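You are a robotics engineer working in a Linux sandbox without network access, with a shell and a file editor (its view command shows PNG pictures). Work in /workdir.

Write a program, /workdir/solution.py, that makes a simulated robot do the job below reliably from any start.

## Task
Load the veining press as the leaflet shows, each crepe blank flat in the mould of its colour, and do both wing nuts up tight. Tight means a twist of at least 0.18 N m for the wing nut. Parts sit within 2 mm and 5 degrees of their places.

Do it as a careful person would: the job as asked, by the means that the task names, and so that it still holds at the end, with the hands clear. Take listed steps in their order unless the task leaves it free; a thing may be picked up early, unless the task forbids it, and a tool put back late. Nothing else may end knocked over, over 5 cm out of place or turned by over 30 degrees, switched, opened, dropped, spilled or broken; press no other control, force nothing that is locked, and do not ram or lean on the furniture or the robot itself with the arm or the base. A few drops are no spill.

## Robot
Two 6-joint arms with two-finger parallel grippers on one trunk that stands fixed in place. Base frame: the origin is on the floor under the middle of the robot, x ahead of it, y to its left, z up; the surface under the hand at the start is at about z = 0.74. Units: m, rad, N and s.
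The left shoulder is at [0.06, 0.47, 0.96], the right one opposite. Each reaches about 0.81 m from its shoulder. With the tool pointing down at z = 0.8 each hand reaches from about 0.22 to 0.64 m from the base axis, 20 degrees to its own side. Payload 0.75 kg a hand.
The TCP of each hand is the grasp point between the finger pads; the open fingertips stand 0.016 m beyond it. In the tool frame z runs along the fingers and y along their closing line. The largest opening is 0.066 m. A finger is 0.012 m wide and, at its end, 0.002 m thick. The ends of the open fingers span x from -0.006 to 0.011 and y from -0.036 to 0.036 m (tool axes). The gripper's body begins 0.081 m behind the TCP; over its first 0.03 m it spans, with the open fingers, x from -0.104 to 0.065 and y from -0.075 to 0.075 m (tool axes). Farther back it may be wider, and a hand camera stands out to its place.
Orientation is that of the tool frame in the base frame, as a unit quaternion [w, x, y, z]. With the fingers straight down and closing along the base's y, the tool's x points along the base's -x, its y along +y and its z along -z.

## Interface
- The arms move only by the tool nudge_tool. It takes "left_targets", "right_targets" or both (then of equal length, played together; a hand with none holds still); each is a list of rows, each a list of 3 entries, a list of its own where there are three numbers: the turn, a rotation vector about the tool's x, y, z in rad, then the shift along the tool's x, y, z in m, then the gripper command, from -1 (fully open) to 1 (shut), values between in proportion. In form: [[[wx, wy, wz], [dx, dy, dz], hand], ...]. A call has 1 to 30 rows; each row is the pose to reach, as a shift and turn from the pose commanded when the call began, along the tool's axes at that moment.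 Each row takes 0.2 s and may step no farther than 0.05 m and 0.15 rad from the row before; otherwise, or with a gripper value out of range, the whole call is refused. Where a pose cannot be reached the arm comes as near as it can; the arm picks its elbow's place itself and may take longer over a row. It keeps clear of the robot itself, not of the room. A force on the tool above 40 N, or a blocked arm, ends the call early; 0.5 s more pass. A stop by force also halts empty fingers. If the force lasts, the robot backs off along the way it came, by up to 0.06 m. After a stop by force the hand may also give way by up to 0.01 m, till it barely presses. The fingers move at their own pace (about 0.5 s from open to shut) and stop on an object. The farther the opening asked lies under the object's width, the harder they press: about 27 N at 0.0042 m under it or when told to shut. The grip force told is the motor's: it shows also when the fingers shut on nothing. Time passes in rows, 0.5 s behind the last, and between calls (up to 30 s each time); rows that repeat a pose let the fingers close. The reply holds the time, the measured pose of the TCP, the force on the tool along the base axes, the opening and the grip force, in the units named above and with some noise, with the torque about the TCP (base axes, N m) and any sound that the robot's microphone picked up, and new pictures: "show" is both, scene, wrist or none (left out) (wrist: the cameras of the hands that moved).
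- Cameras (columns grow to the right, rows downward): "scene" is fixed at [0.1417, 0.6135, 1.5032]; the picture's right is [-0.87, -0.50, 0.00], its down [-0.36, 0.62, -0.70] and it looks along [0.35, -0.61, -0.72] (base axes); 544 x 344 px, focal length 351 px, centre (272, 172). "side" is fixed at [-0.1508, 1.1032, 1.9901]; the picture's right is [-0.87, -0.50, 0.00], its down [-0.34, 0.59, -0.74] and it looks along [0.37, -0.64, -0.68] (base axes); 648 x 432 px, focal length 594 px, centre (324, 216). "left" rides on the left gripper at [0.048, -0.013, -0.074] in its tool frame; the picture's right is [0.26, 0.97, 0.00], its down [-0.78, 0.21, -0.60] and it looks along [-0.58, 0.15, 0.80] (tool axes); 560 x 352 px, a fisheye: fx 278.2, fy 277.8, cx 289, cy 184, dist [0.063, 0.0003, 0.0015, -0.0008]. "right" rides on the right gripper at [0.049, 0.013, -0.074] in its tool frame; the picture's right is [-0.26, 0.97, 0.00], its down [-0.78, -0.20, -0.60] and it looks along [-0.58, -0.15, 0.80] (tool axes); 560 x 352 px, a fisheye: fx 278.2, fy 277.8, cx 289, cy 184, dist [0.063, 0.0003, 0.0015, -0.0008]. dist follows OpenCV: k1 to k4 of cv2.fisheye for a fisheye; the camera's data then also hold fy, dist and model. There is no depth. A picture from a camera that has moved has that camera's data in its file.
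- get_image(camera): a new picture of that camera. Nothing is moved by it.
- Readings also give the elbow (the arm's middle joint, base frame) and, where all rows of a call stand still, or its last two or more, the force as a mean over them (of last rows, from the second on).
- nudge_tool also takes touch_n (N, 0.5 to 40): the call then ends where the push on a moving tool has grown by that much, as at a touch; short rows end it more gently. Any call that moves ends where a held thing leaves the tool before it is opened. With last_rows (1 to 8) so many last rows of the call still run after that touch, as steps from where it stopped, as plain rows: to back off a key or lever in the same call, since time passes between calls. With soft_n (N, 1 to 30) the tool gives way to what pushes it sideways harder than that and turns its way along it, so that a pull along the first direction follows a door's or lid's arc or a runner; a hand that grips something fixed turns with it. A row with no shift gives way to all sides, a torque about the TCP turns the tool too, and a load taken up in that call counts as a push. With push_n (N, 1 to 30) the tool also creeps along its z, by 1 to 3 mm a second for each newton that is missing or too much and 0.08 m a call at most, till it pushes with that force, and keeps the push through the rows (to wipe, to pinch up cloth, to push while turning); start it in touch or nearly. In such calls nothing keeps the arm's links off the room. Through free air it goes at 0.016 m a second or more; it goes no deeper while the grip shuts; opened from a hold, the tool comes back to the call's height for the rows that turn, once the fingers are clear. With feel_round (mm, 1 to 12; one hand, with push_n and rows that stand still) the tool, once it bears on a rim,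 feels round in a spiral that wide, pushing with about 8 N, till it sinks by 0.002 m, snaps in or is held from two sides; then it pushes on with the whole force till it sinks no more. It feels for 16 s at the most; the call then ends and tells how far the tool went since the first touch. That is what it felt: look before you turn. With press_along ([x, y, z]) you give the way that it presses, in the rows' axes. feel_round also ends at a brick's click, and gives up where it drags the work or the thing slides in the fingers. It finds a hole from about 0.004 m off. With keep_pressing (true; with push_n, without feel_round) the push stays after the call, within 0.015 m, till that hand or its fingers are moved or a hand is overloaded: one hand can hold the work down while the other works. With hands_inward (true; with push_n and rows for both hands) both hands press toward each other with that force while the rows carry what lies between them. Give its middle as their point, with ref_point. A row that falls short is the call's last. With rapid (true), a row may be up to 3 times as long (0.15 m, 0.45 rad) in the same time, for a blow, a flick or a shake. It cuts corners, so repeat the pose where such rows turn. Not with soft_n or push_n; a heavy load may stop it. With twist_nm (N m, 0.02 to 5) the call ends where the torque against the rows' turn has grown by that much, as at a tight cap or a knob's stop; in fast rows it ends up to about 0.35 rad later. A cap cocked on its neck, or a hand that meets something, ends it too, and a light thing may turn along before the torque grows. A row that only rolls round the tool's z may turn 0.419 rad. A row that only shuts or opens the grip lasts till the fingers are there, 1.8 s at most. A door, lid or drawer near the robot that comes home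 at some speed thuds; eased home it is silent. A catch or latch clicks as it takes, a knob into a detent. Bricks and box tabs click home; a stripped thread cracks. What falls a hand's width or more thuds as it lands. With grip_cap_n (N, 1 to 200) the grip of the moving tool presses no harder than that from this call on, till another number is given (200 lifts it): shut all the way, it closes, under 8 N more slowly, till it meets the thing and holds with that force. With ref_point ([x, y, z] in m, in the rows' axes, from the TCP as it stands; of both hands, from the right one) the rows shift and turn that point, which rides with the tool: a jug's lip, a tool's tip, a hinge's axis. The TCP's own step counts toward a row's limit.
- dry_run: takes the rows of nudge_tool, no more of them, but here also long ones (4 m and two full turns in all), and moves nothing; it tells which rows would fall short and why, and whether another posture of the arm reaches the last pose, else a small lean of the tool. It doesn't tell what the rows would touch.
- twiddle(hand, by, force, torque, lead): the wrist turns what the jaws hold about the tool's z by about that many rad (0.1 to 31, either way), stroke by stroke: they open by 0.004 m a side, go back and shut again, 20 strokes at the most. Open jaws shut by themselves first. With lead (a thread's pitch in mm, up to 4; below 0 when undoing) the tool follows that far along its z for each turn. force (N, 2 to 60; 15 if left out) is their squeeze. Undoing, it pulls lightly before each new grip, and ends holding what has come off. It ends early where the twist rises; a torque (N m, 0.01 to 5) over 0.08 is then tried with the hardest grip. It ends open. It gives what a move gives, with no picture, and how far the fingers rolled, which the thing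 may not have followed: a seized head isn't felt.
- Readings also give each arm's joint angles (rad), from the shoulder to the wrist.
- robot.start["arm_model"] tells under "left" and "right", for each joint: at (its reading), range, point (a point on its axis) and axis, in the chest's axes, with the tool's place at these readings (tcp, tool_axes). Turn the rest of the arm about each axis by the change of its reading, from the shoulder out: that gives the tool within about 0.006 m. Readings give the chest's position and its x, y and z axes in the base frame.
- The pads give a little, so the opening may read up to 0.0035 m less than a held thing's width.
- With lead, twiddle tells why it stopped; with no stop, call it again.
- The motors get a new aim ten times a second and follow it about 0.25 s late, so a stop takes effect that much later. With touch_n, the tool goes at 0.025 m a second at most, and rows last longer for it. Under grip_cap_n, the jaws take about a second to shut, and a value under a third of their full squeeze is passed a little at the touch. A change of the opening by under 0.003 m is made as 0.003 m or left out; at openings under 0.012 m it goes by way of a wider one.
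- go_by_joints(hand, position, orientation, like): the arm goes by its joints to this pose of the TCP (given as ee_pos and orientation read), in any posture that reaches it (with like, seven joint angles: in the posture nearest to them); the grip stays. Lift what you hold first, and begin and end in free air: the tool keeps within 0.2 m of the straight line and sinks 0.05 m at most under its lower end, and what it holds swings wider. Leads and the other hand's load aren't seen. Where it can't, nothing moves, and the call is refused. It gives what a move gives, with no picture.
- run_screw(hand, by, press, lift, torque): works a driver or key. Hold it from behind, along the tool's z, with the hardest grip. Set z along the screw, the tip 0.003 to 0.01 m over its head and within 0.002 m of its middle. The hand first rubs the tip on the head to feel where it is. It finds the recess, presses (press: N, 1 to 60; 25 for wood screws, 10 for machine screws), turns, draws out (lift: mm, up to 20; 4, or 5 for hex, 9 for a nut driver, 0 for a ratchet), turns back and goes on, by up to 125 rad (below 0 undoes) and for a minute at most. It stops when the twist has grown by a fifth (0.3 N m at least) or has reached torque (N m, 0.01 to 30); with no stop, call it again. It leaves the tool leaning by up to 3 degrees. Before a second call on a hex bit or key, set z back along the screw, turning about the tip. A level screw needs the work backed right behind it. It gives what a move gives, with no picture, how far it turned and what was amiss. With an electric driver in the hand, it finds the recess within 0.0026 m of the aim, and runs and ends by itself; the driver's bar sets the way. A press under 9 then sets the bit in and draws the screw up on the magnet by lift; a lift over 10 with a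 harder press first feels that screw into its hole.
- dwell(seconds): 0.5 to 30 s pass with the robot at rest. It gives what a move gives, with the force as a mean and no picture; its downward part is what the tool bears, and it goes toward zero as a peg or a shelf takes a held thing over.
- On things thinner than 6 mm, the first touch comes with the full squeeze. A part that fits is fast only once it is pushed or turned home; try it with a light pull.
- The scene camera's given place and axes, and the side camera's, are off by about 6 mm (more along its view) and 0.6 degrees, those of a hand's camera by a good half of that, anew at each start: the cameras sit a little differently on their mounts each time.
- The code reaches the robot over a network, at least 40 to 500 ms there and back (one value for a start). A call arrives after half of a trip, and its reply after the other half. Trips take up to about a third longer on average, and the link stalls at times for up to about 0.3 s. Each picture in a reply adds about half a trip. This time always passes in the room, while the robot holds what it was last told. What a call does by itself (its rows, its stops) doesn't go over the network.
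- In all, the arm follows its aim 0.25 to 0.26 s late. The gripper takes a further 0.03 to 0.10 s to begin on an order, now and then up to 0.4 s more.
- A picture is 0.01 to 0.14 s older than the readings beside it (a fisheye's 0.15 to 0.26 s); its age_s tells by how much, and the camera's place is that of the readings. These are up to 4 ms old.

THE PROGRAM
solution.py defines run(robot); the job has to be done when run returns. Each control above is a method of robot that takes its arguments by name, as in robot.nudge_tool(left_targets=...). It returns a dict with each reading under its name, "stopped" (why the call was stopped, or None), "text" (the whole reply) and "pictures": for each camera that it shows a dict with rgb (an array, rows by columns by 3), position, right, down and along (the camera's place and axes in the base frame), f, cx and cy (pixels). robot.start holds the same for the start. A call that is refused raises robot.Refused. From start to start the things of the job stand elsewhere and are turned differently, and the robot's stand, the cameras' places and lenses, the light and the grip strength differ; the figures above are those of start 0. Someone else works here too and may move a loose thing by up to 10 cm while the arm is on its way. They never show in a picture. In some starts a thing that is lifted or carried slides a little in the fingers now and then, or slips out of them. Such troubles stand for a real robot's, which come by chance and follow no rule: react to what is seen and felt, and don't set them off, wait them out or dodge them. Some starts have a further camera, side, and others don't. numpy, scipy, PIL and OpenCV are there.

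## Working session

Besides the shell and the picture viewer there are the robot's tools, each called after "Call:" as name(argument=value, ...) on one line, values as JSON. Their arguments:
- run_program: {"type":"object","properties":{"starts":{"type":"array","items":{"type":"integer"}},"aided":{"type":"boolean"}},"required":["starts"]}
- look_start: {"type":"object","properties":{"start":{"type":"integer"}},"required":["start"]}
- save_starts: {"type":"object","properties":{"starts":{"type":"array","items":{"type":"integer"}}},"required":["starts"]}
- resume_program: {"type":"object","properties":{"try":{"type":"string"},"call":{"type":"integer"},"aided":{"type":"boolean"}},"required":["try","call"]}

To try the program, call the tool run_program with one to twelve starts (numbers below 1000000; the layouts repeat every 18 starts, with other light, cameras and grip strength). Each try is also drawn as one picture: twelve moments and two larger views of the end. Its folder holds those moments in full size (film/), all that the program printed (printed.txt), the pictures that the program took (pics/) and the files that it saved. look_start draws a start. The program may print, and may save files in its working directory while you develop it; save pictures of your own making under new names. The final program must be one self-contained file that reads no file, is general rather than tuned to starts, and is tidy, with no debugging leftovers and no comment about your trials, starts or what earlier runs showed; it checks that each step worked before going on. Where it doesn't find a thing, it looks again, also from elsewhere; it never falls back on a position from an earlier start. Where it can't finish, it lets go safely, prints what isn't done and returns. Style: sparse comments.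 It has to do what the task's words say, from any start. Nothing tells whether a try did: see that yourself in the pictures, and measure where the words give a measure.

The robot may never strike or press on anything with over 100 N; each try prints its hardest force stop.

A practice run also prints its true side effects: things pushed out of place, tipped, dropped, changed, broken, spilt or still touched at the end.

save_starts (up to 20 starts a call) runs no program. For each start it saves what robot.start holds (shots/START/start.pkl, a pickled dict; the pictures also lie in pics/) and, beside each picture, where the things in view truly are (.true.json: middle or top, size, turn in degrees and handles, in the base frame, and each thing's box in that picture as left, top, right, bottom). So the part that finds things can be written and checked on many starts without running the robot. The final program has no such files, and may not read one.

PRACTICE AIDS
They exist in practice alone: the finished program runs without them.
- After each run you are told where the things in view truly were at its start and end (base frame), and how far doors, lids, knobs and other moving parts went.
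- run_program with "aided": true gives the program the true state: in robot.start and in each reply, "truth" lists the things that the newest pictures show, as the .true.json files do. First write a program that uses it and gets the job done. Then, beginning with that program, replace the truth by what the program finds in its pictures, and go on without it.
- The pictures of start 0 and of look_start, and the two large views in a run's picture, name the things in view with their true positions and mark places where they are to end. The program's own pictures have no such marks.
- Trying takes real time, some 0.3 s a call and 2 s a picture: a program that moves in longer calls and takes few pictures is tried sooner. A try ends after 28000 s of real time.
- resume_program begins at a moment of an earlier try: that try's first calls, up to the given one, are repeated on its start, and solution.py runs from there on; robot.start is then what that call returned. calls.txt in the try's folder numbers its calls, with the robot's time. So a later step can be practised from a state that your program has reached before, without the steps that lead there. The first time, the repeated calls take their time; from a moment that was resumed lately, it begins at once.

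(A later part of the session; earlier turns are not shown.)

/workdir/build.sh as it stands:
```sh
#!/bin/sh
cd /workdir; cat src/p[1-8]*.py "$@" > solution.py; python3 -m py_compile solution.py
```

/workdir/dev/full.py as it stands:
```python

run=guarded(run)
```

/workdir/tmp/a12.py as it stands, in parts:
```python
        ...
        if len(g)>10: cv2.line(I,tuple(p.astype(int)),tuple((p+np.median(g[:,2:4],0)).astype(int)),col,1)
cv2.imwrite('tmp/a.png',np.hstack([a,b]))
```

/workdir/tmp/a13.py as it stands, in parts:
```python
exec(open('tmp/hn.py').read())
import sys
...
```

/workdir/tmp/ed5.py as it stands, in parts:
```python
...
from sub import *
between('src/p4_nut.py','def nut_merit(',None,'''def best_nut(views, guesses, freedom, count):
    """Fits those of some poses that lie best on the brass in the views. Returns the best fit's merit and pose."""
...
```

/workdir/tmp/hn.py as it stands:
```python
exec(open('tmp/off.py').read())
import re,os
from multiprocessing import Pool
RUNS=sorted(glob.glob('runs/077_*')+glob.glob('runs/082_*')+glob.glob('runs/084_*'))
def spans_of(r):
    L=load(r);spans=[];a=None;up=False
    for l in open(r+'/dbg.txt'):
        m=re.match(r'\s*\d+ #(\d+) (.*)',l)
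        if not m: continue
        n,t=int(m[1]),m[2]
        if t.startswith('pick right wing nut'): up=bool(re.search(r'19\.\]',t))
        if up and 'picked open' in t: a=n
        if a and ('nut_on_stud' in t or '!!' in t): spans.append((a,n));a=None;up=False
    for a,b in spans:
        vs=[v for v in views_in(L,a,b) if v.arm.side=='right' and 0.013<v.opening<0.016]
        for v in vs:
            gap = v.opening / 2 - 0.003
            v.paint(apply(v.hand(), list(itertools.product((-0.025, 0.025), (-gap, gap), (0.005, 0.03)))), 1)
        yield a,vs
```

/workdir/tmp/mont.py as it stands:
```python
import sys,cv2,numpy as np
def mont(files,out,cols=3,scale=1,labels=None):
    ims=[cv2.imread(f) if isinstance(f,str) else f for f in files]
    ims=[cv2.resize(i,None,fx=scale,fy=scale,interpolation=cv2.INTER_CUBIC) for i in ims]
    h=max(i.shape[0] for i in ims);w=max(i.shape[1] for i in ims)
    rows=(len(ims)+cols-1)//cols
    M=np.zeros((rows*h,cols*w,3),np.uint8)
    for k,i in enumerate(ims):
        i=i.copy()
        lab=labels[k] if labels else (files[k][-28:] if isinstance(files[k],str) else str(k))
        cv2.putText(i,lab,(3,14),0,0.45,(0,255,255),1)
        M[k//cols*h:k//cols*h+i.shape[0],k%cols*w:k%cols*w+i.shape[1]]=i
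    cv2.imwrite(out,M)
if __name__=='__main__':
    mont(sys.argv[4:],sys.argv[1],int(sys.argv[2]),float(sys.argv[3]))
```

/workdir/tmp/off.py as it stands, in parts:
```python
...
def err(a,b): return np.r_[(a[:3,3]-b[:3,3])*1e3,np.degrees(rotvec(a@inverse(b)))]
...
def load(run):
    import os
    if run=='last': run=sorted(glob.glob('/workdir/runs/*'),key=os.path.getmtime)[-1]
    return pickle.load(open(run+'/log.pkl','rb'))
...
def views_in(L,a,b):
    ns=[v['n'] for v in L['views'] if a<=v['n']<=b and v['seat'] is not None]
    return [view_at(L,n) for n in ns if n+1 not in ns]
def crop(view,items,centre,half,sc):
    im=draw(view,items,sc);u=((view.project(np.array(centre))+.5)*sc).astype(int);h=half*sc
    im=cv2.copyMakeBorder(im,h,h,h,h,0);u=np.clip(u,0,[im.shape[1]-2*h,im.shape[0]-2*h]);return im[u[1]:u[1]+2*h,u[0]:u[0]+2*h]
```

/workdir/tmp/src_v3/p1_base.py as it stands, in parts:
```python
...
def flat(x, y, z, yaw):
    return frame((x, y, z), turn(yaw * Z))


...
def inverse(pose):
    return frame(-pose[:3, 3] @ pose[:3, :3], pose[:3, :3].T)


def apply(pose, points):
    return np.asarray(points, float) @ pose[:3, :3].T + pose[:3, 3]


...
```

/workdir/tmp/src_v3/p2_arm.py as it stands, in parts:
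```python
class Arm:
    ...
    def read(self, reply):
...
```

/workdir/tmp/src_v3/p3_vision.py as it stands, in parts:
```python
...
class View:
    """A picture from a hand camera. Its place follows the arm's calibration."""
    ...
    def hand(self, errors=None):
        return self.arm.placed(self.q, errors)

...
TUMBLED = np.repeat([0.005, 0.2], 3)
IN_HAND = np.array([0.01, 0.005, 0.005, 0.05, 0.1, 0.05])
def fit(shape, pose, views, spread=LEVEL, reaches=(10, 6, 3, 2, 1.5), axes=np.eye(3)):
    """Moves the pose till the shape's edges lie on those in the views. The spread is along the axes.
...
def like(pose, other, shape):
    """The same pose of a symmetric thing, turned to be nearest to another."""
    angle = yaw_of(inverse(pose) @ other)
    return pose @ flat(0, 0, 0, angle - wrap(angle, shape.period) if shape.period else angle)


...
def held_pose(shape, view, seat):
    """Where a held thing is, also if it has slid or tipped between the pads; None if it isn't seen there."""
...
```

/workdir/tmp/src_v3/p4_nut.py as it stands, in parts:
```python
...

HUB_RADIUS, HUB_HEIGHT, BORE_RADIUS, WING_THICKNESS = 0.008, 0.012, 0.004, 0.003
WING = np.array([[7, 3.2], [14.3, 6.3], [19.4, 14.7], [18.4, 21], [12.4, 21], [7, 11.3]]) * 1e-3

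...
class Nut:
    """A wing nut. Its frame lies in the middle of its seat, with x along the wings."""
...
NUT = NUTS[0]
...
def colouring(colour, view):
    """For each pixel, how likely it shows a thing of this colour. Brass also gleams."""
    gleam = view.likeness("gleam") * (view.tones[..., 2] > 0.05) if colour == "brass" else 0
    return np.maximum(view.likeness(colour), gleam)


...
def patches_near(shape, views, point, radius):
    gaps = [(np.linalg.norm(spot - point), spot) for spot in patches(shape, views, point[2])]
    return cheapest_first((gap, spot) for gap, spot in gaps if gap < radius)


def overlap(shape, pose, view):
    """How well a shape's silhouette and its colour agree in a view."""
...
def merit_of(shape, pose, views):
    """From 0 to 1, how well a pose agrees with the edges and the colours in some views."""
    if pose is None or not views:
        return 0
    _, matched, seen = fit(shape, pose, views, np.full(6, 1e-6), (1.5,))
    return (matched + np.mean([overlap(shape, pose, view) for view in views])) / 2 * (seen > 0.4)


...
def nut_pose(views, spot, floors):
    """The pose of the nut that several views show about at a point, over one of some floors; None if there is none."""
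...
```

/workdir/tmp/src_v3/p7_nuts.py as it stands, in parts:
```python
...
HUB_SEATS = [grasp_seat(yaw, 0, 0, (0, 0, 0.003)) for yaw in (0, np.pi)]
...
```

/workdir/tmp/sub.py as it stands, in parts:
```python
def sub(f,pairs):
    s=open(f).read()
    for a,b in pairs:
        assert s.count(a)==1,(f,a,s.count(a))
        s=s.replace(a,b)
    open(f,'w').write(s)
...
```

```bash
cd /workdir; time python3 tmp/a13.py "[[4.25,8,3.2,0,0.4,0,0],[4.25,8,3.35,0,0.4,0,0],[4.25,8,3.2,0,0.8,0,0],[4.25,8,3.2,-0.2,0.6,0,0],[4.25,8,3.2,-0.2,0.6,0.5,0],[4.25,8,3.2,-0.2,0.6,0.8,0],[4.25,8,3.2,-0.2,0.6,0.5,0.4],[4.25,8,3.2,-0.2,0.6,0.5,-0.4],[4.25,7.9,3.2,-0.2,0.6,0.5,0],[4.25,8.1,3.2,-0.2,0.6,0.5,0],[4.15,8,3.2,-0.2,0.6,0.5,0],[4.25,8,3.2,-0.4,1.0,0.5,0],[4.25,8,3.2,-0.2,1.0,0.5,0]]"; grep -l "wing nut" shots/*/*.true.json shots/*/pics/*.true.json 2>/dev/null | head -1 | xargs -I{} python3 -c "
import json;d=json.load(open('{}'));d=d if isinstance(d,list) else d.get('things',d)
print([t for t in d if 'wing' in str(t)][:2])"
```

```text
[4.25, 8, 3.2, 0, 0.4, 0, 0] [0.784 0.836] [ 0.099  0.085 -1.116 -0.145  1.02  -0.17  -1.651]
[4.25, 8, 3.35, 0, 0.4, 0, 0] [0.776 0.833] [ 0.096  0.091 -1.169 -0.22   1.141  0.081 -1.674]
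[4.25, 8, 3.2, 0, 0.8, 0, 0] [0.796 0.854] [ 0.123  0.107 -1.082 -0.121  1.007 -0.146 -1.935]
[4.25, 8, 3.2, -0.2, 0.6, 0, 0] [0.786 0.845] [ 0.138  0.104 -1.063 -0.092  0.762 -0.179 -2.149]
[4.25, 8, 3.2, -0.2, 0.6, 0.5, 0] [0.786 0.846] [ 0.131  0.108 -1.116 -0.147  1.024 -0.067 -2.004]
[4.25, 8, 3.2, -0.2, 0.6, 0.8, 0] [0.774 0.833] [ 0.131  0.111 -1.199 -0.167  1.161 -0.04  -1.93 ]
[4.25, 8, 3.2, -0.2, 0.6, 0.5, 0.4] [0.779 0.84 ] [ 0.133  0.112 -1.197 -0.16   1.157 -0.062 -1.963]
[4.25, 8, 3.2, -0.2, 0.6, 0.5, -0.4] [0.783 0.84 ] [ 0.125  0.105 -1.048 -0.105  0.83  -0.128 -2.139]
[4.25, 7.9, 3.2, -0.2, 0.6, 0.5, 0] [0.792 0.841] [ 0.122  0.114 -0.897 -0.1    0.715 -0.013 -1.764]
[4.25, 8.1, 3.2, -0.2, 0.6, 0.5, 0] [0.773 0.839] [ 0.141  0.102 -1.296 -0.158  1.301 -0.131 -2.179]
[4.15, 8, 3.2, -0.2, 0.6, 0.5, 0] [0.772 0.83 ] [ 0.113  0.109 -0.947 -0.133  0.792 -0.013 -2.104]
[4.25, 8, 3.2, -0.4, 1.0, 0.5, 0] [0.778 0.833] [ 0.176  0.148 -1.025 -0.075  0.803 -0.029 -2.332]
[4.25, 8, 3.2, -0.2, 1.0, 0.5, 0] [0.778 0.835] [ 0.155  0.134 -1.102 -0.13   1.03  -0.012 -2.116]
[{'name': 'wing nut', 'centre': [0.637, -0.146, 0.766], 'size': [0.039, 0.016, 0.021], 'yaw': -91.0, 'tilt': 90, 'foot_top_z': [0.758, 0.774]}, {'name': 'wing nut', 'centre': [0.545, -0.324, 0.766], 'size': [0.039, 0.016, 0.021], 'yaw': 115.0, 'tilt': 90, 'foot_top_z': [0.758, 0.774]}]
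real	0m44.404s
user	1m24.377s
sys	0m1.562s
```

```bash
cd /workdir; cat > tmp/a14.py <<'E'
exec(open('tmp/hn.py').read())
W0=WING.copy()
def setmodel(p):
    global BORE_RADIUS,HUB_RADIUS,WING,WING_THICKNESS
    BORE_RADIUS,HUB_RADIUS,WING_THICKNESS=p[0]*1e-3,p[1]*1e-3,p[2]*1e-3
    WING=W0.copy();WING[1:5]+=np.array(p[3:5])*1e-3;WING[3]+=np.array(p[5:7])*1e-3
    return Nut()
P=[[4,8,3,0,0,0,0],[4.25,8,3,0,0,0,0],[4.25,8,3.2,0,0,0,0],[4.25,8,3.2,0,0.4,0,0],[4.25,8,3.2,0,0.8,0,0]]
def job(r):
    L=load(r);cases=[]
    for l in open(r+'/dbg.txt'):
        m=re.match(r'\s*\d+ #(\d+) (nut_on_stud right|measure right wing nut) -> \(([-\d.]+) ([-\d.]+) ([-\d.]+) yaw ([-\d.]+) tilt ([-\d.]+) roll ([-\d.]+)',l)
        if not m: continue
        n=int(m[1]);x,y,z,yaw,tilt,roll=map(float,m.groups()[2:])
        vs=views_in(L,n-12,n)[-3:]
        if tilt<1: cases.append((0 if 'stud' in m[2] else 1,vs,flat(x/1e3,y/1e3,z/1e3,np.radians(yaw))))
        elif sum(c[0]==2 for c in cases)<2:
            setmodel(P[0]);sp=patches_near(NUT,vs,np.array([x,y,z])/1e3,0.03)
            p=nut_pose(vs,sp[0],{0.74,0.758}) if sp else None
            if p is not None: cases.append((2,vs,p))
    out=[]
    for kind,vs,q in cases:
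        row=[]
        for p in P:
            N=setmodel(p);a,m0,_=fit(N,q,vs,np.array([.005,.005,.005,1e-5,1e-5,.2]) if kind<2 else TUMBLED,(3,2,1.5))
            row.append([kind,m0,*err(a,q)[:3]])
        out.append(row)
    return out
with Pool(2) as p: A=np.array(sum(p.map(job,RUNS[8:]),[]))
np.set_printoptions(precision=3)
for kind in range(3):
    B=A[A[:,0,0]==kind];print('kind',kind,len(B))
    for k,p in enumerate(P): print('  ',p,B[:,k,1:].mean(0))
E
time python3 tmp/a14.py
```

```text
kind 0 79
   [4, 8, 3, 0, 0, 0, 0] [ 0.759 -0.005  0.008 -0.078]
   [4.25, 8, 3, 0, 0, 0, 0] [ 0.773  0.007  0.016 -0.118]
   [4.25, 8, 3.2, 0, 0, 0, 0] [ 0.774  0.007  0.014 -0.121]
   [4.25, 8, 3.2, 0, 0.4, 0, 0] [ 0.798  0.008  0.016 -0.304]
   [4.25, 8, 3.2, 0, 0.8, 0, 0] [ 0.803  0.01   0.02  -0.477]
kind 1 73
   [4, 8, 3, 0, 0, 0, 0] [ 0.758 -0.014  0.017 -0.042]
   [4.25, 8, 3, 0, 0, 0, 0] [ 0.737 -0.004  0.019  0.004]
   [4.25, 8, 3.2, 0, 0, 0, 0] [ 0.735  0.005  0.013 -0.008]
   [4.25, 8, 3.2, 0, 0.4, 0, 0] [ 0.754  0.001  0.008 -0.143]
   [4.25, 8, 3.2, 0, 0.8, 0, 0] [ 0.759  0.003  0.005 -0.288]
kind 2 32
   [4, 8, 3, 0, 0, 0, 0] [ 0.698  0.01  -0.01  -0.113]
   [4.25, 8, 3, 0, 0, 0, 0] [ 0.699  0.011 -0.011 -0.144]
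   [4.25, 8, 3.2, 0, 0, 0, 0] [ 0.702  0.015 -0.015 -0.198]
   [4.25, 8, 3.2, 0, 0.4, 0, 0] [ 0.689  0.036 -0.063 -0.159]
   [4.25, 8, 3.2, 0, 0.8, 0, 0] [ 0.656  0.062 -0.08  -0.05 ]
real	0m57.649s
user	1m49.602s
sys	0m1.288s
```

```bash
cd /workdir; cat > tmp/a15.py <<'E'
exec(open('tmp/hn.py').read())
def job(r):
    out=[]
    for a,vs in spans_of(r):
        seat=HUB_SEATS[0]
        q,m0,_=fit(NUT,vs[0].hand()@seat,vs[:1],IN_HAND*[1,1,.01,.01,.01,1],(10,6,3,2,1.5),vs[0].hand()[:3,:3])
        seat=inverse(vs[0].hand())@q
        for v in vs:
            p=held_pose(NUT,v,seat)
            if p is None: out.append((r[-2:],v.n,None));continue
            new=inverse(v.hand())@p;e=err(new,seat);seat=new
            out.append((r[-2:],v.n,np.r_[e,fit(NUT,p,[v],np.full(6,1e-6),(1.5,))[1]]))
    return out
with Pool(2) as p: A=sum(p.map(job,RUNS),[])
for r,n,e in A:
    if e is None or abs(e[2])>0.5 or abs(e[3:5]).max()>1 or abs(e[5])>8: print(r,n,e)
print(len(A),np.mean([e[6] for _,_,e in A if e is not None]))
E
python3 - <<'E'
exec(open('tmp/sub.py').read())
sub('src/p4_nut.py', [("0.008, 0.012, 0.004, 0.003\nWING = np.array([[7, 3.2], [14.3, 6.3], [19.4, 14.7], [18.4, 21], [12.4, 21], [7, 11.3]])",
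"0.008, 0.012, 0.0042, 0.0032\nWING = np.array([[7, 3.2], [14.3, 6.5], [19.4, 15.1], [18.4, 21.4], [12.4, 21.4], [7, 11.3]])")])
E
time python3 tmp/a15.py
```

```text
34 1045 [ 0.71  0.17 -2.28 -1.23  8.9   0.54  0.77]
36 1069 [-0.62 -0.16 -0.59  1.1  -5.4   0.38  0.67]
37 871 [-0.12  0.1   0.06 -0.39 -1.38 12.78  0.84]
38 764 [-1.18  0.08  0.03 -0.25 -5.46 -0.15  0.82]
40 1060 [-2.75 -0.19  0.84 -0.33 -8.69 -5.64  0.78]
40 1129 [-0.22  0.19 -0.42  0.27 -2.1  -0.52  0.76]
40 1158 [ -1.36   0.35   0.49  -1.8   -6.47 -10.96   0.7 ]
40 1195 [ -1.65   0.23   2.55  -2.39  -2.09 -13.03   0.77]
40 1212 [-0.56 -0.25 -0.14  1.31 -3.66 -2.61  0.8 ]
40 1304 [ 0.11  0.13 -1.18  0.16 -2.02 -0.17  0.77]
42 754 [-1.45 -0.66  1.87  1.   -3.84 32.66  0.76]
44 740 [-2.05 -0.69  3.24  0.56 -1.87 -0.52  0.83]
46 643 [ -1.51  -0.09   1.89  -0.75  -2.46 -10.35   0.8 ]
46 914 [-0.96 -0.16  0.46  0.68 -3.73 -0.7   0.79]
46 921 [ 0.59  0.23 -0.45 -1.48  2.06  0.24  0.83]
52 981 [-0.94  0.01 -0.66 -0.55 -5.22  0.22  0.78]
55 755 [-1.95 -0.59  2.88  0.9  -1.47 -0.17  0.83]
359 0.7748105518453723
real	0m22.175s
user	0m40.130s
sys	0m1.714s
```

```bash
cd /workdir; sed -n 106,122p runs/084_start50/dbg.txt | cut -c1-190; echo; sed -n 118,130p runs/084_start52/dbg.txt | cut -c1-190; echo; for r in runs/077_* runs/082_* runs/084_*; do echo -n "$(basename $r | cut -c10-):$(grep -c 'pick .* wing nut' $r/dbg.txt) "; done
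```

```text
1428 #597 locate_top right (304.5 -16.7 740.0 yaw 11.4 tilt 0.0 roll -0) moved [ 0.06 -0.89  0.1 ] strain 0.010
1428 #597 setting_down nut (304.5 -16.7 820.9 yaw 23.0 tilt 21.6 roll 2) toolz [-0.41  0.79 -0.45] q [0.73 0.71 1.72 1.42 1.06 0.29]
1450 #606 put_aside right -> None
1469 #614 measure right wing nut -> (309.0 -15.6 817.9 yaw -54.7 tilt 0.0 roll -0)
1469 #614 pick right wing nut at (309.0 -15.6 817.9 yaw -54.7 tilt 0.0 roll 0) toolz [ 0.  0. -1.] tooly [-0.82 -0.58  0.  ] seat [ 0.  0. 19.]
1493 #625    picked open 14.9 vs plan [ 0.15 -0.09  0.83 -0.25  0.27 -0.13]
1507 #629 locate_press right (304.8 -16.2 740.0 yaw 11.1 tilt 0.0 roll -0) moved [ 0.36  0.56 -0.34] strain 0.010
1525 #635    hover miss 0.25
1564 #651 nut_on_stud right -> (369.2 -3.6 827.0 yaw 83.1 tilt 0.0 roll -0)
1583 #661    hold [-0.08  0.18  0.  ] z 827.0 open 14.9 q6 -0.49 hand [-0.33 -0.77 -3.93] F [1.2, 1.4, 7.1] idle 0.10
1605 #673    hold [-0.36 -0.62  1.3 ] z 826.3 open 14.9 q6 -0.47 hand [ 0.24 -0.58 -2.03] F [1.7, 1.7, 7.8] idle 0.09
1626 #684    hold [ 0.27 -0.1   0.09] z 825.7 open 14.9 q6 -0.44 hand [-0.38 -0.43 -0.38] F [1.7, 2.5, 6.3] idle 0.06
1646 #695    hold [-0.59 -0.17  0.58] z 825.1 open 14.9 q6 -0.45 hand [-0.06 -0.2  -0.33] F [2.8, 1.3, 7.1] idle 0.06
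1663 #703    hold [-0.25 -0.03  1.17] z 824.5 open 14.9 q6 -0.45 hand [-0.41 -0.83  0.19] F [0.9, -1.4, 3.5] idle 0.05
1681 #712    hold [-0.34 -1.03  1.01] z 823.8 open 14.9 q6 -0.47 hand [-0.02  0.07 -0.22] F [1.1, 0.0, 1.8] idle 0.07
1698 #721    hold [-0.09 -0.07  1.06] z 823.2 open 14.9 q6 -0.46 hand [ 0.22 -0.19 -0.26] F [2.8, 0.8, 5.4] idle 0.06
1717 #730    hold [ 0.26 -0.83  0.62] z 822.6 open 14.9 q6 -0.46 hand [-0.12  0.06 -0.54] F [0.6, 0.4, 4.1] idle 0.03

1629 #710 locate_top right (311.9 -38.8 740.0 yaw 31.7 tilt 0.0 roll -0) moved [ 0.48  0.77 -0.09] strain 0.009
1629 #710 setting_down nut (311.9 -38.8 820.8 yaw -169.8 tilt 20.9 roll -6) toolz [-0.4   0.8  -0.45] q [0.7  0.69 1.76 1.36 1.09 0.85]
1648 #718 put_aside right -> None
1667 #726 measure right wing nut -> None
1700 #736 measure right wing nut -> None
1720 #743 measure right wing nut -> (315.1 -50.4 818.1 yaw -62.6 tilt 0.0 roll 0)
1720 #743 find right wing nut -> (315.1 -50.4 818.1 yaw -62.6 tilt 0.0 roll 0)
1720 #743 pick right wing nut at (315.1 -50.4 818.1 yaw -62.6 tilt 0.0 roll 0) toolz [ 0.  0. -1.] tooly [-0.89 -0.46  0.  ] seat [ 0.  0. 19.]
1738 #751    held wing nut m 0.79 moved [-0.24 -0.86 -0.01 -0.   -0.01 -1.06]
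1738 #751    picked open 14.8 vs plan [-1.22 -0.1   0.03  0.03 -0.1  -1.1 ]
1750 #755 locate_press right (311.6 -39.6 740.0 yaw 31.5 tilt 0.0 roll -0) moved [-0.31 -0.87 -0.16] strain 0.008
1769 #763    hover miss 0.21
1807 #779 nut_on_stud right -> (367.7 -5.6 827.0 yaw 87.5 tilt 0.0 roll -0)

34:7 35:4 36:4 37:4 38:3 39:5 40:6 41:4 42:5 43:7 44:3 45:5 46:4 47:4 48:4 49:4 50:3 51:3 52:4 53:5 54:4 55:5 56:3 62:4 
```

```bash
cd /workdir; cat > tmp/a16.py <<'E'
exec(open('tmp/off.py').read())
L=load('runs/084_start52')
true=flat(.3151,-.0504,.818,np.radians(-62.6));ims=[]
for a,b in ((719,726),(730,736),(737,743)):
    vs=views_in(L,a,b)[-3:]
    mid=np.array([.312,-.039,.827])
    sp=patches_near(NUT,vs,mid,0.035)
    print([v.n for v in vs],'spots',[s*1e3 for s in sp],'merit of true %.2f'%merit_of(NUT,true,vs),[round(overlap(NUT,true,v),2) for v in vs],'matched %.2f'%fit(NUT,true,vs,np.full(6,1e-6),(1.5,))[1])
    for s in sp+[mid]:
        p=nut_pose(vs,s,{0.74,0.762,0.818});print('   ',None if p is None else err(like(p,true,NUT),true))
    for v in vs:
        ims.append(crop(v,[(NUT,true)],apply(true,NUT.middle),55,2))
        c=colouring('brass',v);v2=View.__new__(View);v2.__dict__.update(v.__dict__);v2.image=np.dstack([c]*3)*1.4
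        ims.append(crop(v2,[],apply(true,NUT.middle),55,2))
cv2.imwrite('tmp/a.png',np.vstack([np.hstack(ims[i:i+6]) for i in range(0,len(ims),6)]))
E
python3 tmp/a16.py
```

```text
[721, 723, 726] spots [] merit of true 0.75 [np.float32(0.65), np.float32(0.63), np.float32(0.54)] matched 0.89
    None
[730, 732, 736] spots [] merit of true 0.00 [np.float32(0.0), np.float32(0.0), np.float32(0.55)] matched 0.71
    None
[738, 740, 743] spots [array([314.51, -50.42, 830.01])] merit of true 0.77 [np.float32(0.66), np.float32(0.79), np.float32(0.62)] matched 0.85
    [ 0.03 -0.01  0.01  0.   -0.   -0.2 ]
    None
```

View /workdir/tmp/a.png

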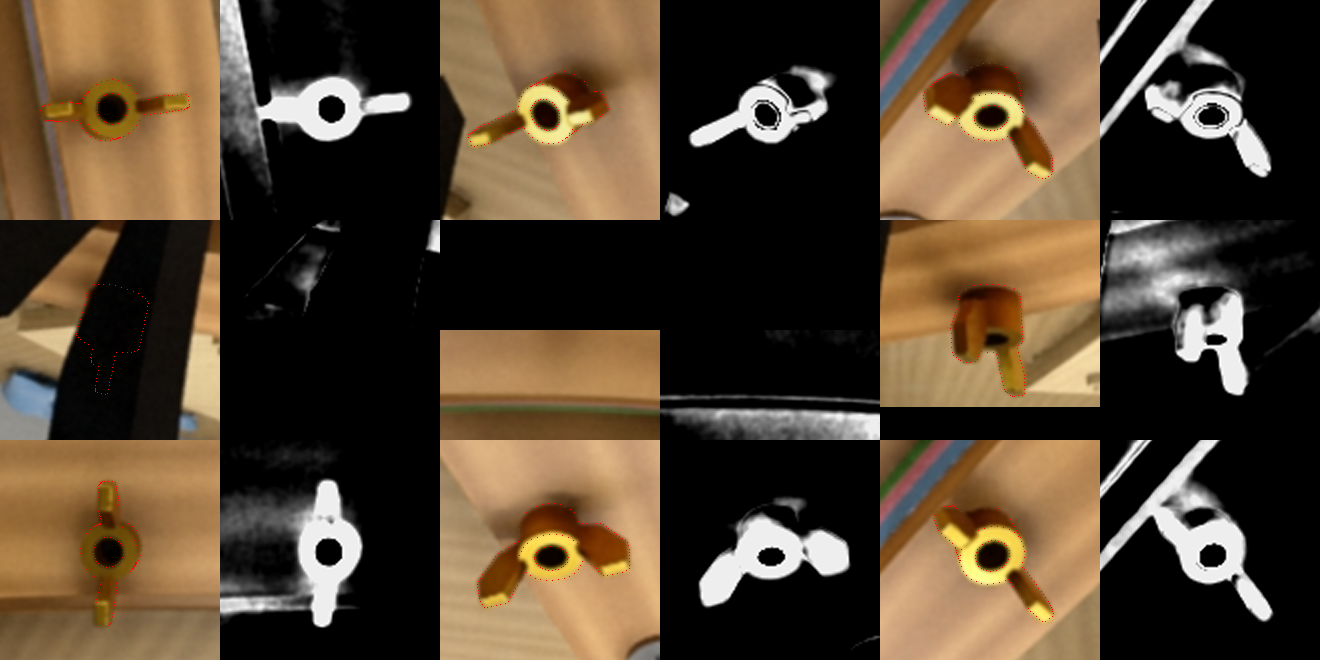

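```bash
cd /workdir; awk 'length>120' src/*; ./build.sh dev/dbg.py dev/setup.py dev/full.py
```

```text
(no output)
```

Call:
run_program(starts=[57,58,59,60,61,63,64,65])

```text
start 57: the program ran to its end; ended at 2225 s after 1199 calls; force stops 0; side effects: none; picture: runs/085_start57/film.png
truly, at the start (base frame, m): veining press base middle [0.501, -0.02, 0.788], turned -9.0 degrees; leaf mould middle [0.571, 0.293, 0.773], turned -73.0 degrees; wired leaf blank middle [0.687, -0.331, 0.767], turned -92.0 degrees; petal mould middle [0.426, 0.248, 0.773], turned -73.0 degrees; wired petal blank middle [0.622, -0.329, 0.767], turned -92.0 degrees; cover mould middle [0.644, 0.316, 0.773], turned -73.0 degrees; pressure plate middle [0.499, 0.27, 0.773], turned -73.0 degrees; thick washer middle [0.489, -0.265, 0.767], turned -92.0 degrees; thick washer middle [0.486, -0.385, 0.767], turned -92.0 degrees; wing nut middle [0.619, -0.454, 0.748], turned 7.0 degrees; wing nut middle [0.556, -0.352, 0.766], turned -143.0 degrees; mould board middle [0.535, 0.282, 0.753], turned -73.0 degrees; blank board middle [0.587, -0.328, 0.755], turned -92.0 degrees; blue linen napkin middle [0.527, -0.61, 0.76], its own corners [[0.514, -0.612, 0.741], [0.455, -0.666, 0.741], [0.544, -0.642, 0.787], [0.643, -0.587, 0.741]], 16% lying open
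truly, at the end (base frame, m): veining press base middle [0.307, -0.034, 0.788], turned 7.0 degrees; leaf mould middle [0.308, -0.035, 0.769], turned -173.0 degrees; wired leaf blank middle [0.308, -0.035, 0.773], turned 7.0 degrees; petal mould middle [0.308, -0.034, 0.783], turned -173.0 degrees; wired petal blank middle [0.308, -0.034, 0.787], turned 7.0 degrees; cover mould middle [0.307, -0.035, 0.797], turned -173.0 degrees; pressure plate middle [0.307, -0.034, 0.811], turned -173.0 degrees; thick washer middle [0.373, -0.026, 0.819], turned 53.0 degrees; thick washer middle [0.242, -0.042, 0.819], turned 52.0 degrees; wing nut middle [0.373, -0.026, 0.831], turned 170.0 degrees; wing nut middle [0.242, -0.042, 0.831], turned -168.0 degrees; mould board middle [0.535, 0.282, 0.753], turned -73.0 degrees; blank board middle [0.582, -0.327, 0.755], turned -92.0 degrees; yellow t-shirt middle [0.568, 0.568, 0.775], its own corners (two of the hem, then the upper outer ends) [[0.628, 0.593, 0.741], [0.578, 0.546, 0.741], [0.464, 0.58, 0.742], [0.544, 0.608, 0.741]], the middle of its top edge [0.553, 0.589, 0.817], 17% lying open; blue linen napkin middle [0.527, -0.61, 0.76], its own corners [[0.514, -0.612, 0.741], [0.455, -0.666, 0.741], [0.544, -0.642, 0.787], [0.643, -0.587, 0.741]], 16% lying open
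Trouble: the right arm was stopped on its way
Trouble: the fingers missed the wing nut
Trouble: the right arm was stopped on its way
Done.

start 58: the program ran to its end; ended at 2613 s after 1171 calls; force stops 0; side effects: none; picture: runs/085_start58/film.png
truly, at the start (base frame, m): veining press base middle [0.576, -0.041, 0.788], turned 43.0 degrees; leaf mould middle [0.609, 0.249, 0.773], turned -92.0 degrees; wired leaf blank middle [0.68, -0.314, 0.767], turned -85.0 degrees; petal mould middle [0.457, 0.254, 0.773], turned -92.0 degrees; wired petal blank middle [0.615, -0.319, 0.767], turned -85.0 degrees; cover mould middle [0.685, 0.247, 0.773], turned -92.0 degrees; pressure plate middle [0.533, 0.252, 0.773], turned -92.0 degrees; thick washer middle [0.475, -0.27, 0.767], turned -85.0 degrees; thick washer middle [0.485, -0.389, 0.767], turned -85.0 degrees; wing nut middle [0.602, -0.202, 0.753], turned -124.0 degrees; wing nut middle [0.531, -0.348, 0.766], turned 43.0 degrees; yellow t-shirt middle [0.568, 0.568, 0.775], its own corners (two of the hem, then the upper outer ends) [[0.628, 0.593, 0.741], [0.578, 0.546, 0.741], [0.464, 0.58, 0.742], [0.544, 0.608, 0.741]], the middle of its top edge [0.553, 0.589, 0.817], 17% lying open; blank board middle [0.58, -0.322, 0.755], turned -85.0 degrees; blue linen napkin middle [0.527, -0.61, 0.76], its own corners [[0.514, -0.612, 0.741], [0.455, -0.666, 0.741], [0.544, -0.642, 0.787], [0.643, -0.587, 0.741]], 16% lying open
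truly, at the end (base frame, m): veining press base middle [0.31, -0.039, 0.788], turned -9.0 degrees; leaf mould middle [0.31, -0.038, 0.769], turned 171.0 degrees; wired leaf blank middle [0.309, -0.039, 0.773], turned -10.0 degrees; petal mould middle [0.309, -0.038, 0.783], turned 170.0 degrees; wired petal blank middle [0.309, -0.039, 0.787], turned -10.0 degrees; cover mould middle [0.309, -0.039, 0.797], turned 170.0 degrees; pressure plate middle [0.309, -0.039, 0.811], turned 170.0 degrees; thick washer middle [0.244, -0.028, 0.819], turned 68.0 degrees; thick washer middle [0.374, -0.05, 0.819], turned 28.0 degrees; wing nut middle [0.245, -0.028, 0.831], turned 59.0 degrees; wing nut middle [0.375, -0.05, 0.831], turned -18.0 degrees; blank board middle [0.576, -0.32, 0.755], turned -87.0 degrees; yellow t-shirt middle [0.568, 0.568, 0.775], its own corners (two of the hem, then the upper outer ends) [[0.628, 0.593, 0.741], [0.578, 0.546, 0.741], [0.464, 0.58, 0.742], [0.544, 0.608, 0.741]], the middle of its top edge [0.553, 0.589, 0.817], 17% lying open; blue linen napkin middle [0.527, -0.61, 0.76], its own corners [[0.514, -0.612, 0.741], [0.455, -0.666, 0.741], [0.544, -0.642, 0.787], [0.643, -0.587, 0.741]], 16% lying open; mould board middle [0.571, 0.251, 0.753], turned -92.0 degrees
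Done.

start 59: the program ran to its end; ended at 2146 s after 1085 calls; force stops 0; side effects: none; picture: runs/085_start59/film.png
truly, at the start (base frame, m): veining press base middle [0.492, -0.022, 0.788], turned -95.0 degrees; leaf mould middle [0.554, 0.249, 0.773], turned -87.0 degrees; wired leaf blank middle [0.681, -0.3, 0.767], turned -93.0 degrees; petal mould middle [0.402, 0.241, 0.773], turned -87.0 degrees; wired petal blank middle [0.616, -0.297, 0.767], turned -93.0 degrees; cover mould middle [0.63, 0.253, 0.773], turned -87.0 degrees; pressure plate middle [0.478, 0.245, 0.773], turned -87.0 degrees; thick washer middle [0.483, -0.231, 0.767], turned -93.0 degrees; thick washer middle [0.478, -0.351, 0.767], turned -93.0 degrees; wing nut middle [0.598, -0.45, 0.748], turned -142.0 degrees; wing nut middle [0.526, -0.377, 0.766], turned -41.0 degrees; blank board middle [0.581, -0.296, 0.755], turned -93.0 degrees; blue linen napkin middle [0.527, -0.61, 0.76], its own corners [[0.514, -0.612, 0.741], [0.455, -0.666, 0.741], [0.544, -0.642, 0.787], [0.643, -0.587, 0.741]], 16% lying open; mould board middle [0.516, 0.247, 0.753], turned -87.0 degrees
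truly, at the end (base frame, m): veining press base middle [0.307, -0.014, 0.788], turned -31.0 degrees; leaf mould middle [0.307, -0.013, 0.769], turned 149.0 degrees; wired leaf blank middle [0.308, -0.013, 0.773], turned 149.0 degrees; petal mould middle [0.307, -0.013, 0.783], turned 149.0 degrees; wired petal blank middle [0.308, -0.014, 0.787], turned 149.0 degrees; cover mould middle [0.308, -0.014, 0.797], turned -31.0 degrees; pressure plate middle [0.308, -0.014, 0.811], turned 149.0 degrees; thick washer middle [0.364, -0.048, 0.819], turned 59.0 degrees; wing nut middle [0.364, -0.048, 0.831], turned 158.0 degrees; wing nut middle [0.251, 0.02, 0.831], turned 138.0 degrees; mould board middle [0.516, 0.247, 0.753], turned -87.0 degrees; blank board middle [0.579, -0.296, 0.755], turned -97.0 degrees; blue linen napkin middle [0.527, -0.61, 0.76], its own corners [[0.514, -0.612, 0.741], [0.455, -0.666, 0.741], [0.544, -0.642, 0.787], [0.643, -0.587, 0.741]], 16% lying open; yellow t-shirt middle [0.568, 0.568, 0.775], its own corners (two of the hem, then the upper outer ends) [[0.628, 0.593, 0.741], [0.578, 0.546, 0.741], [0.464, 0.58, 0.742], [0.544, 0.608, 0.741]], the middle of its top edge [0.553, 0.589, 0.817], 17% lying open
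Done.

start 60: the program ran to its end; ended at 2545 s after 1223 calls; force stops 0; side effects: none; picture: runs/085_start60/film.png
truly, at the start (base frame, m): veining press base middle [0.506, -0.053, 0.788], turned -166.0 degrees; leaf mould middle [0.571, 0.263, 0.773], turned -76.0 degrees; wired leaf blank middle [0.684, -0.303, 0.767], turned -93.0 degrees; petal mould middle [0.424, 0.225, 0.773], turned -76.0 degrees; wired petal blank middle [0.619, -0.3, 0.767], turned -93.0 degrees; cover mould middle [0.645, 0.281, 0.773], turned -76.0 degrees; pressure plate middle [0.497, 0.244, 0.773], turned -76.0 degrees; thick washer middle [0.487, -0.234, 0.767], turned -93.0 degrees; thick washer middle [0.481, -0.354, 0.767], turned -93.0 degrees; wing nut middle [0.615, -0.173, 0.748], turned -40.0 degrees; wing nut middle [0.531, -0.396, 0.766], turned 170.0 degrees; mould board middle [0.534, 0.253, 0.753], turned -76.0 degrees; blank board middle [0.584, -0.298, 0.755], turned -93.0 degrees
truly, at the end (base frame, m): veining press base middle [0.307, -0.008, 0.788], turned 174.0 degrees; leaf mould middle [0.307, -0.007, 0.769], turned 174.0 degrees; wired leaf blank middle [0.308, -0.008, 0.773], turned -6.0 degrees; petal mould middle [0.306, -0.008, 0.783], turned 174.0 degrees; wired petal blank middle [0.306, -0.007, 0.787], turned -7.0 degrees; cover mould middle [0.307, -0.009, 0.797], turned 174.0 degrees; pressure plate middle [0.306, -0.008, 0.811], turned 174.0 degrees; thick washer middle [0.242, -0.001, 0.819], turned 31.0 degrees; thick washer middle [0.372, -0.016, 0.819], turned 54.0 degrees; wing nut middle [0.242, -0.001, 0.831], turned -1.0 degrees; wing nut middle [0.373, -0.016, 0.831], turned -13.0 degrees;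 mould board middle [0.534, 0.253, 0.753], turned -76.0 degrees; yellow t-shirt middle [0.568, 0.568, 0.775], its own corners (two of the hem, then the upper outer ends) [[0.628, 0.593, 0.741], [0.578, 0.546, 0.741], [0.464, 0.58, 0.742], [0.544, 0.608, 0.741]], the middle of its top edge [0.553, 0.589, 0.817], 17% lying open; blank board middle [0.581, -0.297, 0.755], turned -96.0 degrees; blue linen napkin middle [0.527, -0.61, 0.76], its own corners [[0.514, -0.612, 0.741], [0.455, -0.666, 0.741], [0.544, -0.642, 0.787], [0.643, -0.587, 0.741]], 16% lying open
Trouble: the right arm was stopped on its way
Done.

start 61: the program ran to its end; ended at 2701 s after 1373 calls; force stops 0; side effects: none; picture: runs/085_start61/film.png
truly, at the start (base frame, m): veining press base middle [0.591, 0.035, 0.788], turned -55.0 degrees; leaf mould middle [0.567, 0.282, 0.773], turned -84.0 degrees; wired leaf blank middle [0.691, -0.347, 0.767], turned -90.0 degrees; petal mould middle [0.416, 0.266, 0.773], turned -84.0 degrees; wired petal blank middle [0.626, -0.347, 0.767], turned -90.0 degrees; cover mould middle [0.643, 0.29, 0.773], turned -84.0 degrees; pressure plate middle [0.492, 0.274, 0.773], turned -84.0 degrees; thick washer middle [0.491, -0.287, 0.767], turned -90.0 degrees; thick washer middle [0.491, -0.407, 0.767], turned -90.0 degrees; wing nut middle [0.608, -0.166, 0.748], turned -178.0 degrees; wing nut middle [0.511, -0.357, 0.766], turned 68.0 degrees; yellow t-shirt middle [0.568, 0.568, 0.775], its own corners (two of the hem, then the upper outer ends) [[0.628, 0.593, 0.741], [0.578, 0.546, 0.741], [0.464, 0.58, 0.742], [0.544, 0.608, 0.741]], the middle of its top edge [0.553, 0.589, 0.817], 17% lying open; blank board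 middle [0.591, -0.347, 0.755], turned -90.0 degrees; blue linen napkin middle [0.527, -0.61, 0.76], its own corners [[0.514, -0.612, 0.741], [0.455, -0.666, 0.741], [0.544, -0.642, 0.787], [0.643, -0.587, 0.741]], 16% lying open; mould board middle [0.529, 0.278, 0.753], turned -84.0 degrees
truly, at the end (base frame, m): veining press base middle [0.315, -0.045, 0.788], turned 5.0 degrees; leaf mould middle [0.315, -0.045, 0.769], turned -175.0 degrees; wired leaf blank middle [0.316, -0.045, 0.773], turned 5.0 degrees; petal mould middle [0.314, -0.045, 0.783], turned -176.0 degrees; wired petal blank middle [0.316, -0.045, 0.787], turned 4.0 degrees; cover mould middle [0.315, -0.045, 0.797], turned -176.0 degrees; pressure plate middle [0.316, -0.046, 0.811], turned -176.0 degrees; thick washer middle [0.38, -0.04, 0.819], turned 36.0 degrees; thick washer middle [0.249, -0.05, 0.819], turned 74.0 degrees; wing nut middle [0.249, -0.05, 0.831], turned 8.0 degrees; wing nut middle [0.38, -0.04, 0.831], turned -17.0 degrees; mould board middle [0.529, 0.278, 0.753], turned -84.0 degrees; yellow t-shirt middle [0.568, 0.568, 0.775], its own corners (two of the hem, then the upper outer ends) [[0.628, 0.593, 0.741], [0.578, 0.546, 0.741], [0.464, 0.58, 0.742], [0.544, 0.608, 0.741]], the middle of its top edge [0.553, 0.589, 0.817], 17% lying open; blank board middle [0.589, -0.347, 0.755], turned -94.0 degrees; blue linen napkin middle [0.527, -0.61, 0.76], its own corners [[0.514, -0.612, 0.741], [0.455, -0.666, 0.741], [0.544, -0.642, 0.787], [0.643, -0.587, 0.741]], 16% lying open
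Trouble: the wing nut is not in the fingers as it was
Trouble: the right arm does not reach
Trouble: a wing nut has tipped in the fingers
Trouble: the right arm does not reach
Done.

start 63: the program ran to its end; ended at 2994 s after 1847 calls; force stops 0; side effects: none; picture: runs/085_start63/film.png
truly, at the start (base frame, m): veining press base middle [0.526, 0.013, 0.788], turned -151.0 degrees; leaf mould middle [0.56, 0.256, 0.773], turned -96.0 degrees; wired leaf blank middle [0.678, -0.264, 0.767], turned -92.0 degrees; petal mould middle [0.409, 0.273, 0.773], turned -96.0 degrees; wired petal blank middle [0.613, -0.262, 0.767], turned -92.0 degrees; cover mould middle [0.636, 0.248, 0.773], turned -96.0 degrees; pressure plate middle [0.485, 0.264, 0.773], turned -96.0 degrees; thick washer middle [0.48, -0.198, 0.767], turned -92.0 degrees; thick washer middle [0.476, -0.318, 0.767], turned -92.0 degrees; wing nut middle [0.679, -0.136, 0.747], turned -23.0 degrees; wing nut middle [0.556, -0.337, 0.766], turned -55.0 degrees; blank board middle [0.578, -0.261, 0.755], turned -92.0 degrees; blue linen napkin middle [0.527, -0.56, 0.76], its own corners [[0.514, -0.562, 0.741], [0.455, -0.616, 0.741], [0.544, -0.592, 0.787], [0.643, -0.537, 0.741]], 16% lying open; mould board middle [0.523, 0.26, 0.753], turned -96.0 degrees
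truly, at the end (base frame, m): veining press base middle [0.312, -0.028, 0.788], turned -177.0 degrees; leaf mould middle [0.312, -0.027, 0.769], turned -177.0 degrees; wired leaf blank middle [0.313, -0.028, 0.773], turned 3.0 degrees; petal mould middle [0.312, -0.028, 0.783], turned -177.0 degrees; wired petal blank middle [0.313, -0.028, 0.787], turned 3.0 degrees; cover mould middle [0.312, -0.028, 0.797], turned -177.0 degrees; pressure plate middle [0.312, -0.028, 0.811], turned -177.0 degrees; thick washer middle [0.378, -0.024, 0.819], turned 32.0 degrees; thick washer middle [0.247, -0.032, 0.819], turned 96.0 degrees; wing nut middle [0.378, -0.024, 0.831], turned -28.0 degrees; wing nut middle [0.246, -0.032, 0.831], turned -52.0 degrees; blue linen napkin middle [0.527, -0.56, 0.76], its own corners [[0.514, -0.562, 0.741], [0.455, -0.616, 0.741], [0.544, -0.592, 0.787], [0.643, -0.537, 0.741]], 16% lying open; mould board middle [0.525, 0.26, 0.753], turned -96.0 degrees; blank board middle [0.571, -0.262, 0.755], turned -88.0 degrees; yellow t-shirt middle [0.568, 0.618, 0.775], its own corners (two of the hem, then the upper outer ends) [[0.628, 0.643, 0.741], [0.578, 0.596, 0.741], [0.464, 0.63, 0.742], [0.544, 0.658, 0.741]], the middle of its top edge [0.553, 0.639, 0.817], 17% lying open
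Trouble: the leaf mould is not in the fingers as it was
Trouble: the leaf blank is not under the fingers
Trouble: the leaf blank is not under the fingers
Trouble: the left arm was stopped on its way
Done.

start 64: the program ran to its end; ended at 2048 s after 1091 calls; force stops 0; side effects: none; picture: runs/085_start64/film.png
truly, at the start (base frame, m): veining press base middle [0.612, 0.074, 0.788], turned 66.0 degrees; leaf mould middle [0.555, 0.358, 0.773], turned -109.0 degrees; wired leaf blank middle [0.685, -0.205, 0.767], turned -90.0 degrees; petal mould middle [0.412, 0.408, 0.773], turned -109.0 degrees; wired petal blank middle [0.62, -0.205, 0.767], turned -90.0 degrees; cover mould middle [0.627, 0.333, 0.773], turned -109.0 degrees; pressure plate middle [0.484, 0.383, 0.773], turned -109.0 degrees; thick washer middle [0.485, -0.145, 0.767], turned -90.0 degrees; thick washer middle [0.485, -0.265, 0.767], turned -90.0 degrees; wing nut middle [0.593, -0.347, 0.748], turned -122.0 degrees; wing nut middle [0.55, -0.265, 0.768], turned -90.0 degrees; mould board middle [0.519, 0.371, 0.753], turned -109.0 degrees; blank board middle [0.585, -0.205, 0.755], turned -90.0 degrees
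truly, at the end (base frame, m): veining press base middle [0.314, -0.038, 0.788], turned 24.0 degrees; leaf mould middle [0.314, -0.038, 0.769], turned -156.0 degrees; wired leaf blank middle [0.315, -0.038, 0.773], turned 23.0 degrees; petal mould middle [0.314, -0.039, 0.783], turned -156.0 degrees; wired petal blank middle [0.315, -0.039, 0.787], turned 23.0 degrees; cover mould middle [0.314, -0.038, 0.797], turned -156.0 degrees; pressure plate middle [0.314, -0.038, 0.811], turned -157.0 degrees; thick washer middle [0.375, -0.012, 0.819], turned 57.0 degrees; thick washer middle [0.254, -0.064, 0.819], turned 54.0 degrees; wing nut middle [0.253, -0.064, 0.831], turned -3.0 degrees; wing nut middle [0.374, -0.011, 0.831], turned 5.0 degrees; mould board middle [0.519, 0.371, 0.753], turned -109.0 degrees; blue linen napkin middle [0.527, -0.51, 0.76], its own corners [[0.515, -0.512, 0.741], [0.455, -0.566, 0.741], [0.544, -0.542, 0.787], [0.643, -0.487, 0.741]], 16% lying open; blank board middle [0.578, -0.208, 0.755], turned -82.0 degrees; yellow t-shirt middle [0.568, 0.668, 0.775], its own corners (two of the hem, then the upper outer ends) [[0.628, 0.693, 0.741], [0.577, 0.646, 0.741], [0.464, 0.68, 0.742], [0.544, 0.708, 0.741]], the middle of its top edge [0.552, 0.689, 0.817], 17% lying open
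Done.

start 65: the program ran to its end; ended at 2155 s after 1245 calls; force stops 0; side effects: none; picture: runs/085_start65/film.png
truly, at the start (base frame, m): veining press base middle [0.529, -0.037, 0.788], turned 9.0 degrees; leaf mould middle [0.593, 0.286, 0.773], turned -89.0 degrees; wired leaf blank middle [0.674, -0.351, 0.767], turned -99.0 degrees; petal mould middle [0.441, 0.284, 0.773], turned -89.0 degrees; wired petal blank middle [0.61, -0.341, 0.767], turned -99.0 degrees; cover mould middle [0.669, 0.287, 0.773], turned -89.0 degrees; pressure plate middle [0.517, 0.285, 0.773], turned -89.0 degrees; thick washer middle [0.487, -0.26, 0.767], turned -99.0 degrees; thick washer middle [0.467, -0.379, 0.767], turned -99.0 degrees; wing nut middle [0.596, -0.434, 0.766], turned 122.0 degrees; wing nut middle [0.518, -0.328, 0.766], turned 93.0 degrees; yellow t-shirt middle [0.568, 0.568, 0.775], its own corners (two of the hem, then the upper outer ends) [[0.628, 0.593, 0.741], [0.578, 0.546, 0.741], [0.464, 0.58, 0.742], [0.544, 0.608, 0.741]], the middle of its top edge [0.553, 0.589, 0.817], 17% lying open; blank board middle [0.576, -0.335, 0.755], turned -99.0 degrees; blue linen napkin middle [0.527, -0.61, 0.76], its own corners [[0.514, -0.612, 0.741], [0.455, -0.666, 0.741], [0.544, -0.642, 0.787], [0.643, -0.587, 0.741]], 16% lying open; mould board middle [0.555, 0.286, 0.753], turned -89.0 degrees
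truly, at the end (base frame, m): veining press base middle [0.304, -0.039, 0.788], turned -8.0 degrees; leaf mould middle [0.305, -0.039, 0.769], turned 172.0 degrees; wired leaf blank middle [0.305, -0.039, 0.773], turned -8.0 degrees; petal mould middle [0.304, -0.038, 0.783], turned 172.0 degrees; wired petal blank middle [0.304, -0.039, 0.787], turned -8.0 degrees; cover mould middle [0.304, -0.038, 0.797], turned 172.0 degrees; pressure plate middle [0.305, -0.039, 0.811], turned 172.0 degrees; thick washer middle [0.239, -0.03, 0.819], turned 66.0 degrees; thick washer middle [0.369, -0.048, 0.819], turned 50.0 degrees; wing nut middle [0.37, -0.047, 0.831], turned -10.0 degrees; wing nut middle [0.239, -0.03, 0.831], turned -19.0 degrees; mould board middle [0.555, 0.286, 0.753], turned -89.0 degrees; yellow t-shirt middle [0.568, 0.568, 0.775], its own corners (two of the hem, then the upper outer ends) [[0.628, 0.593, 0.741], [0.578, 0.546, 0.741], [0.464, 0.58, 0.742], [0.544, 0.608, 0.741]], the middle of its top edge [0.553, 0.589, 0.817], 17% lying open; blank board middle [0.574, -0.334, 0.755], turned -103.0 degrees; blue linen napkin middle [0.527, -0.61, 0.76], its own corners [[0.514, -0.612, 0.741], [0.455, -0.666, 0.741], [0.544, -0.642, 0.787], [0.643, -0.587, 0.741]], 16% lying open
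Done.
```

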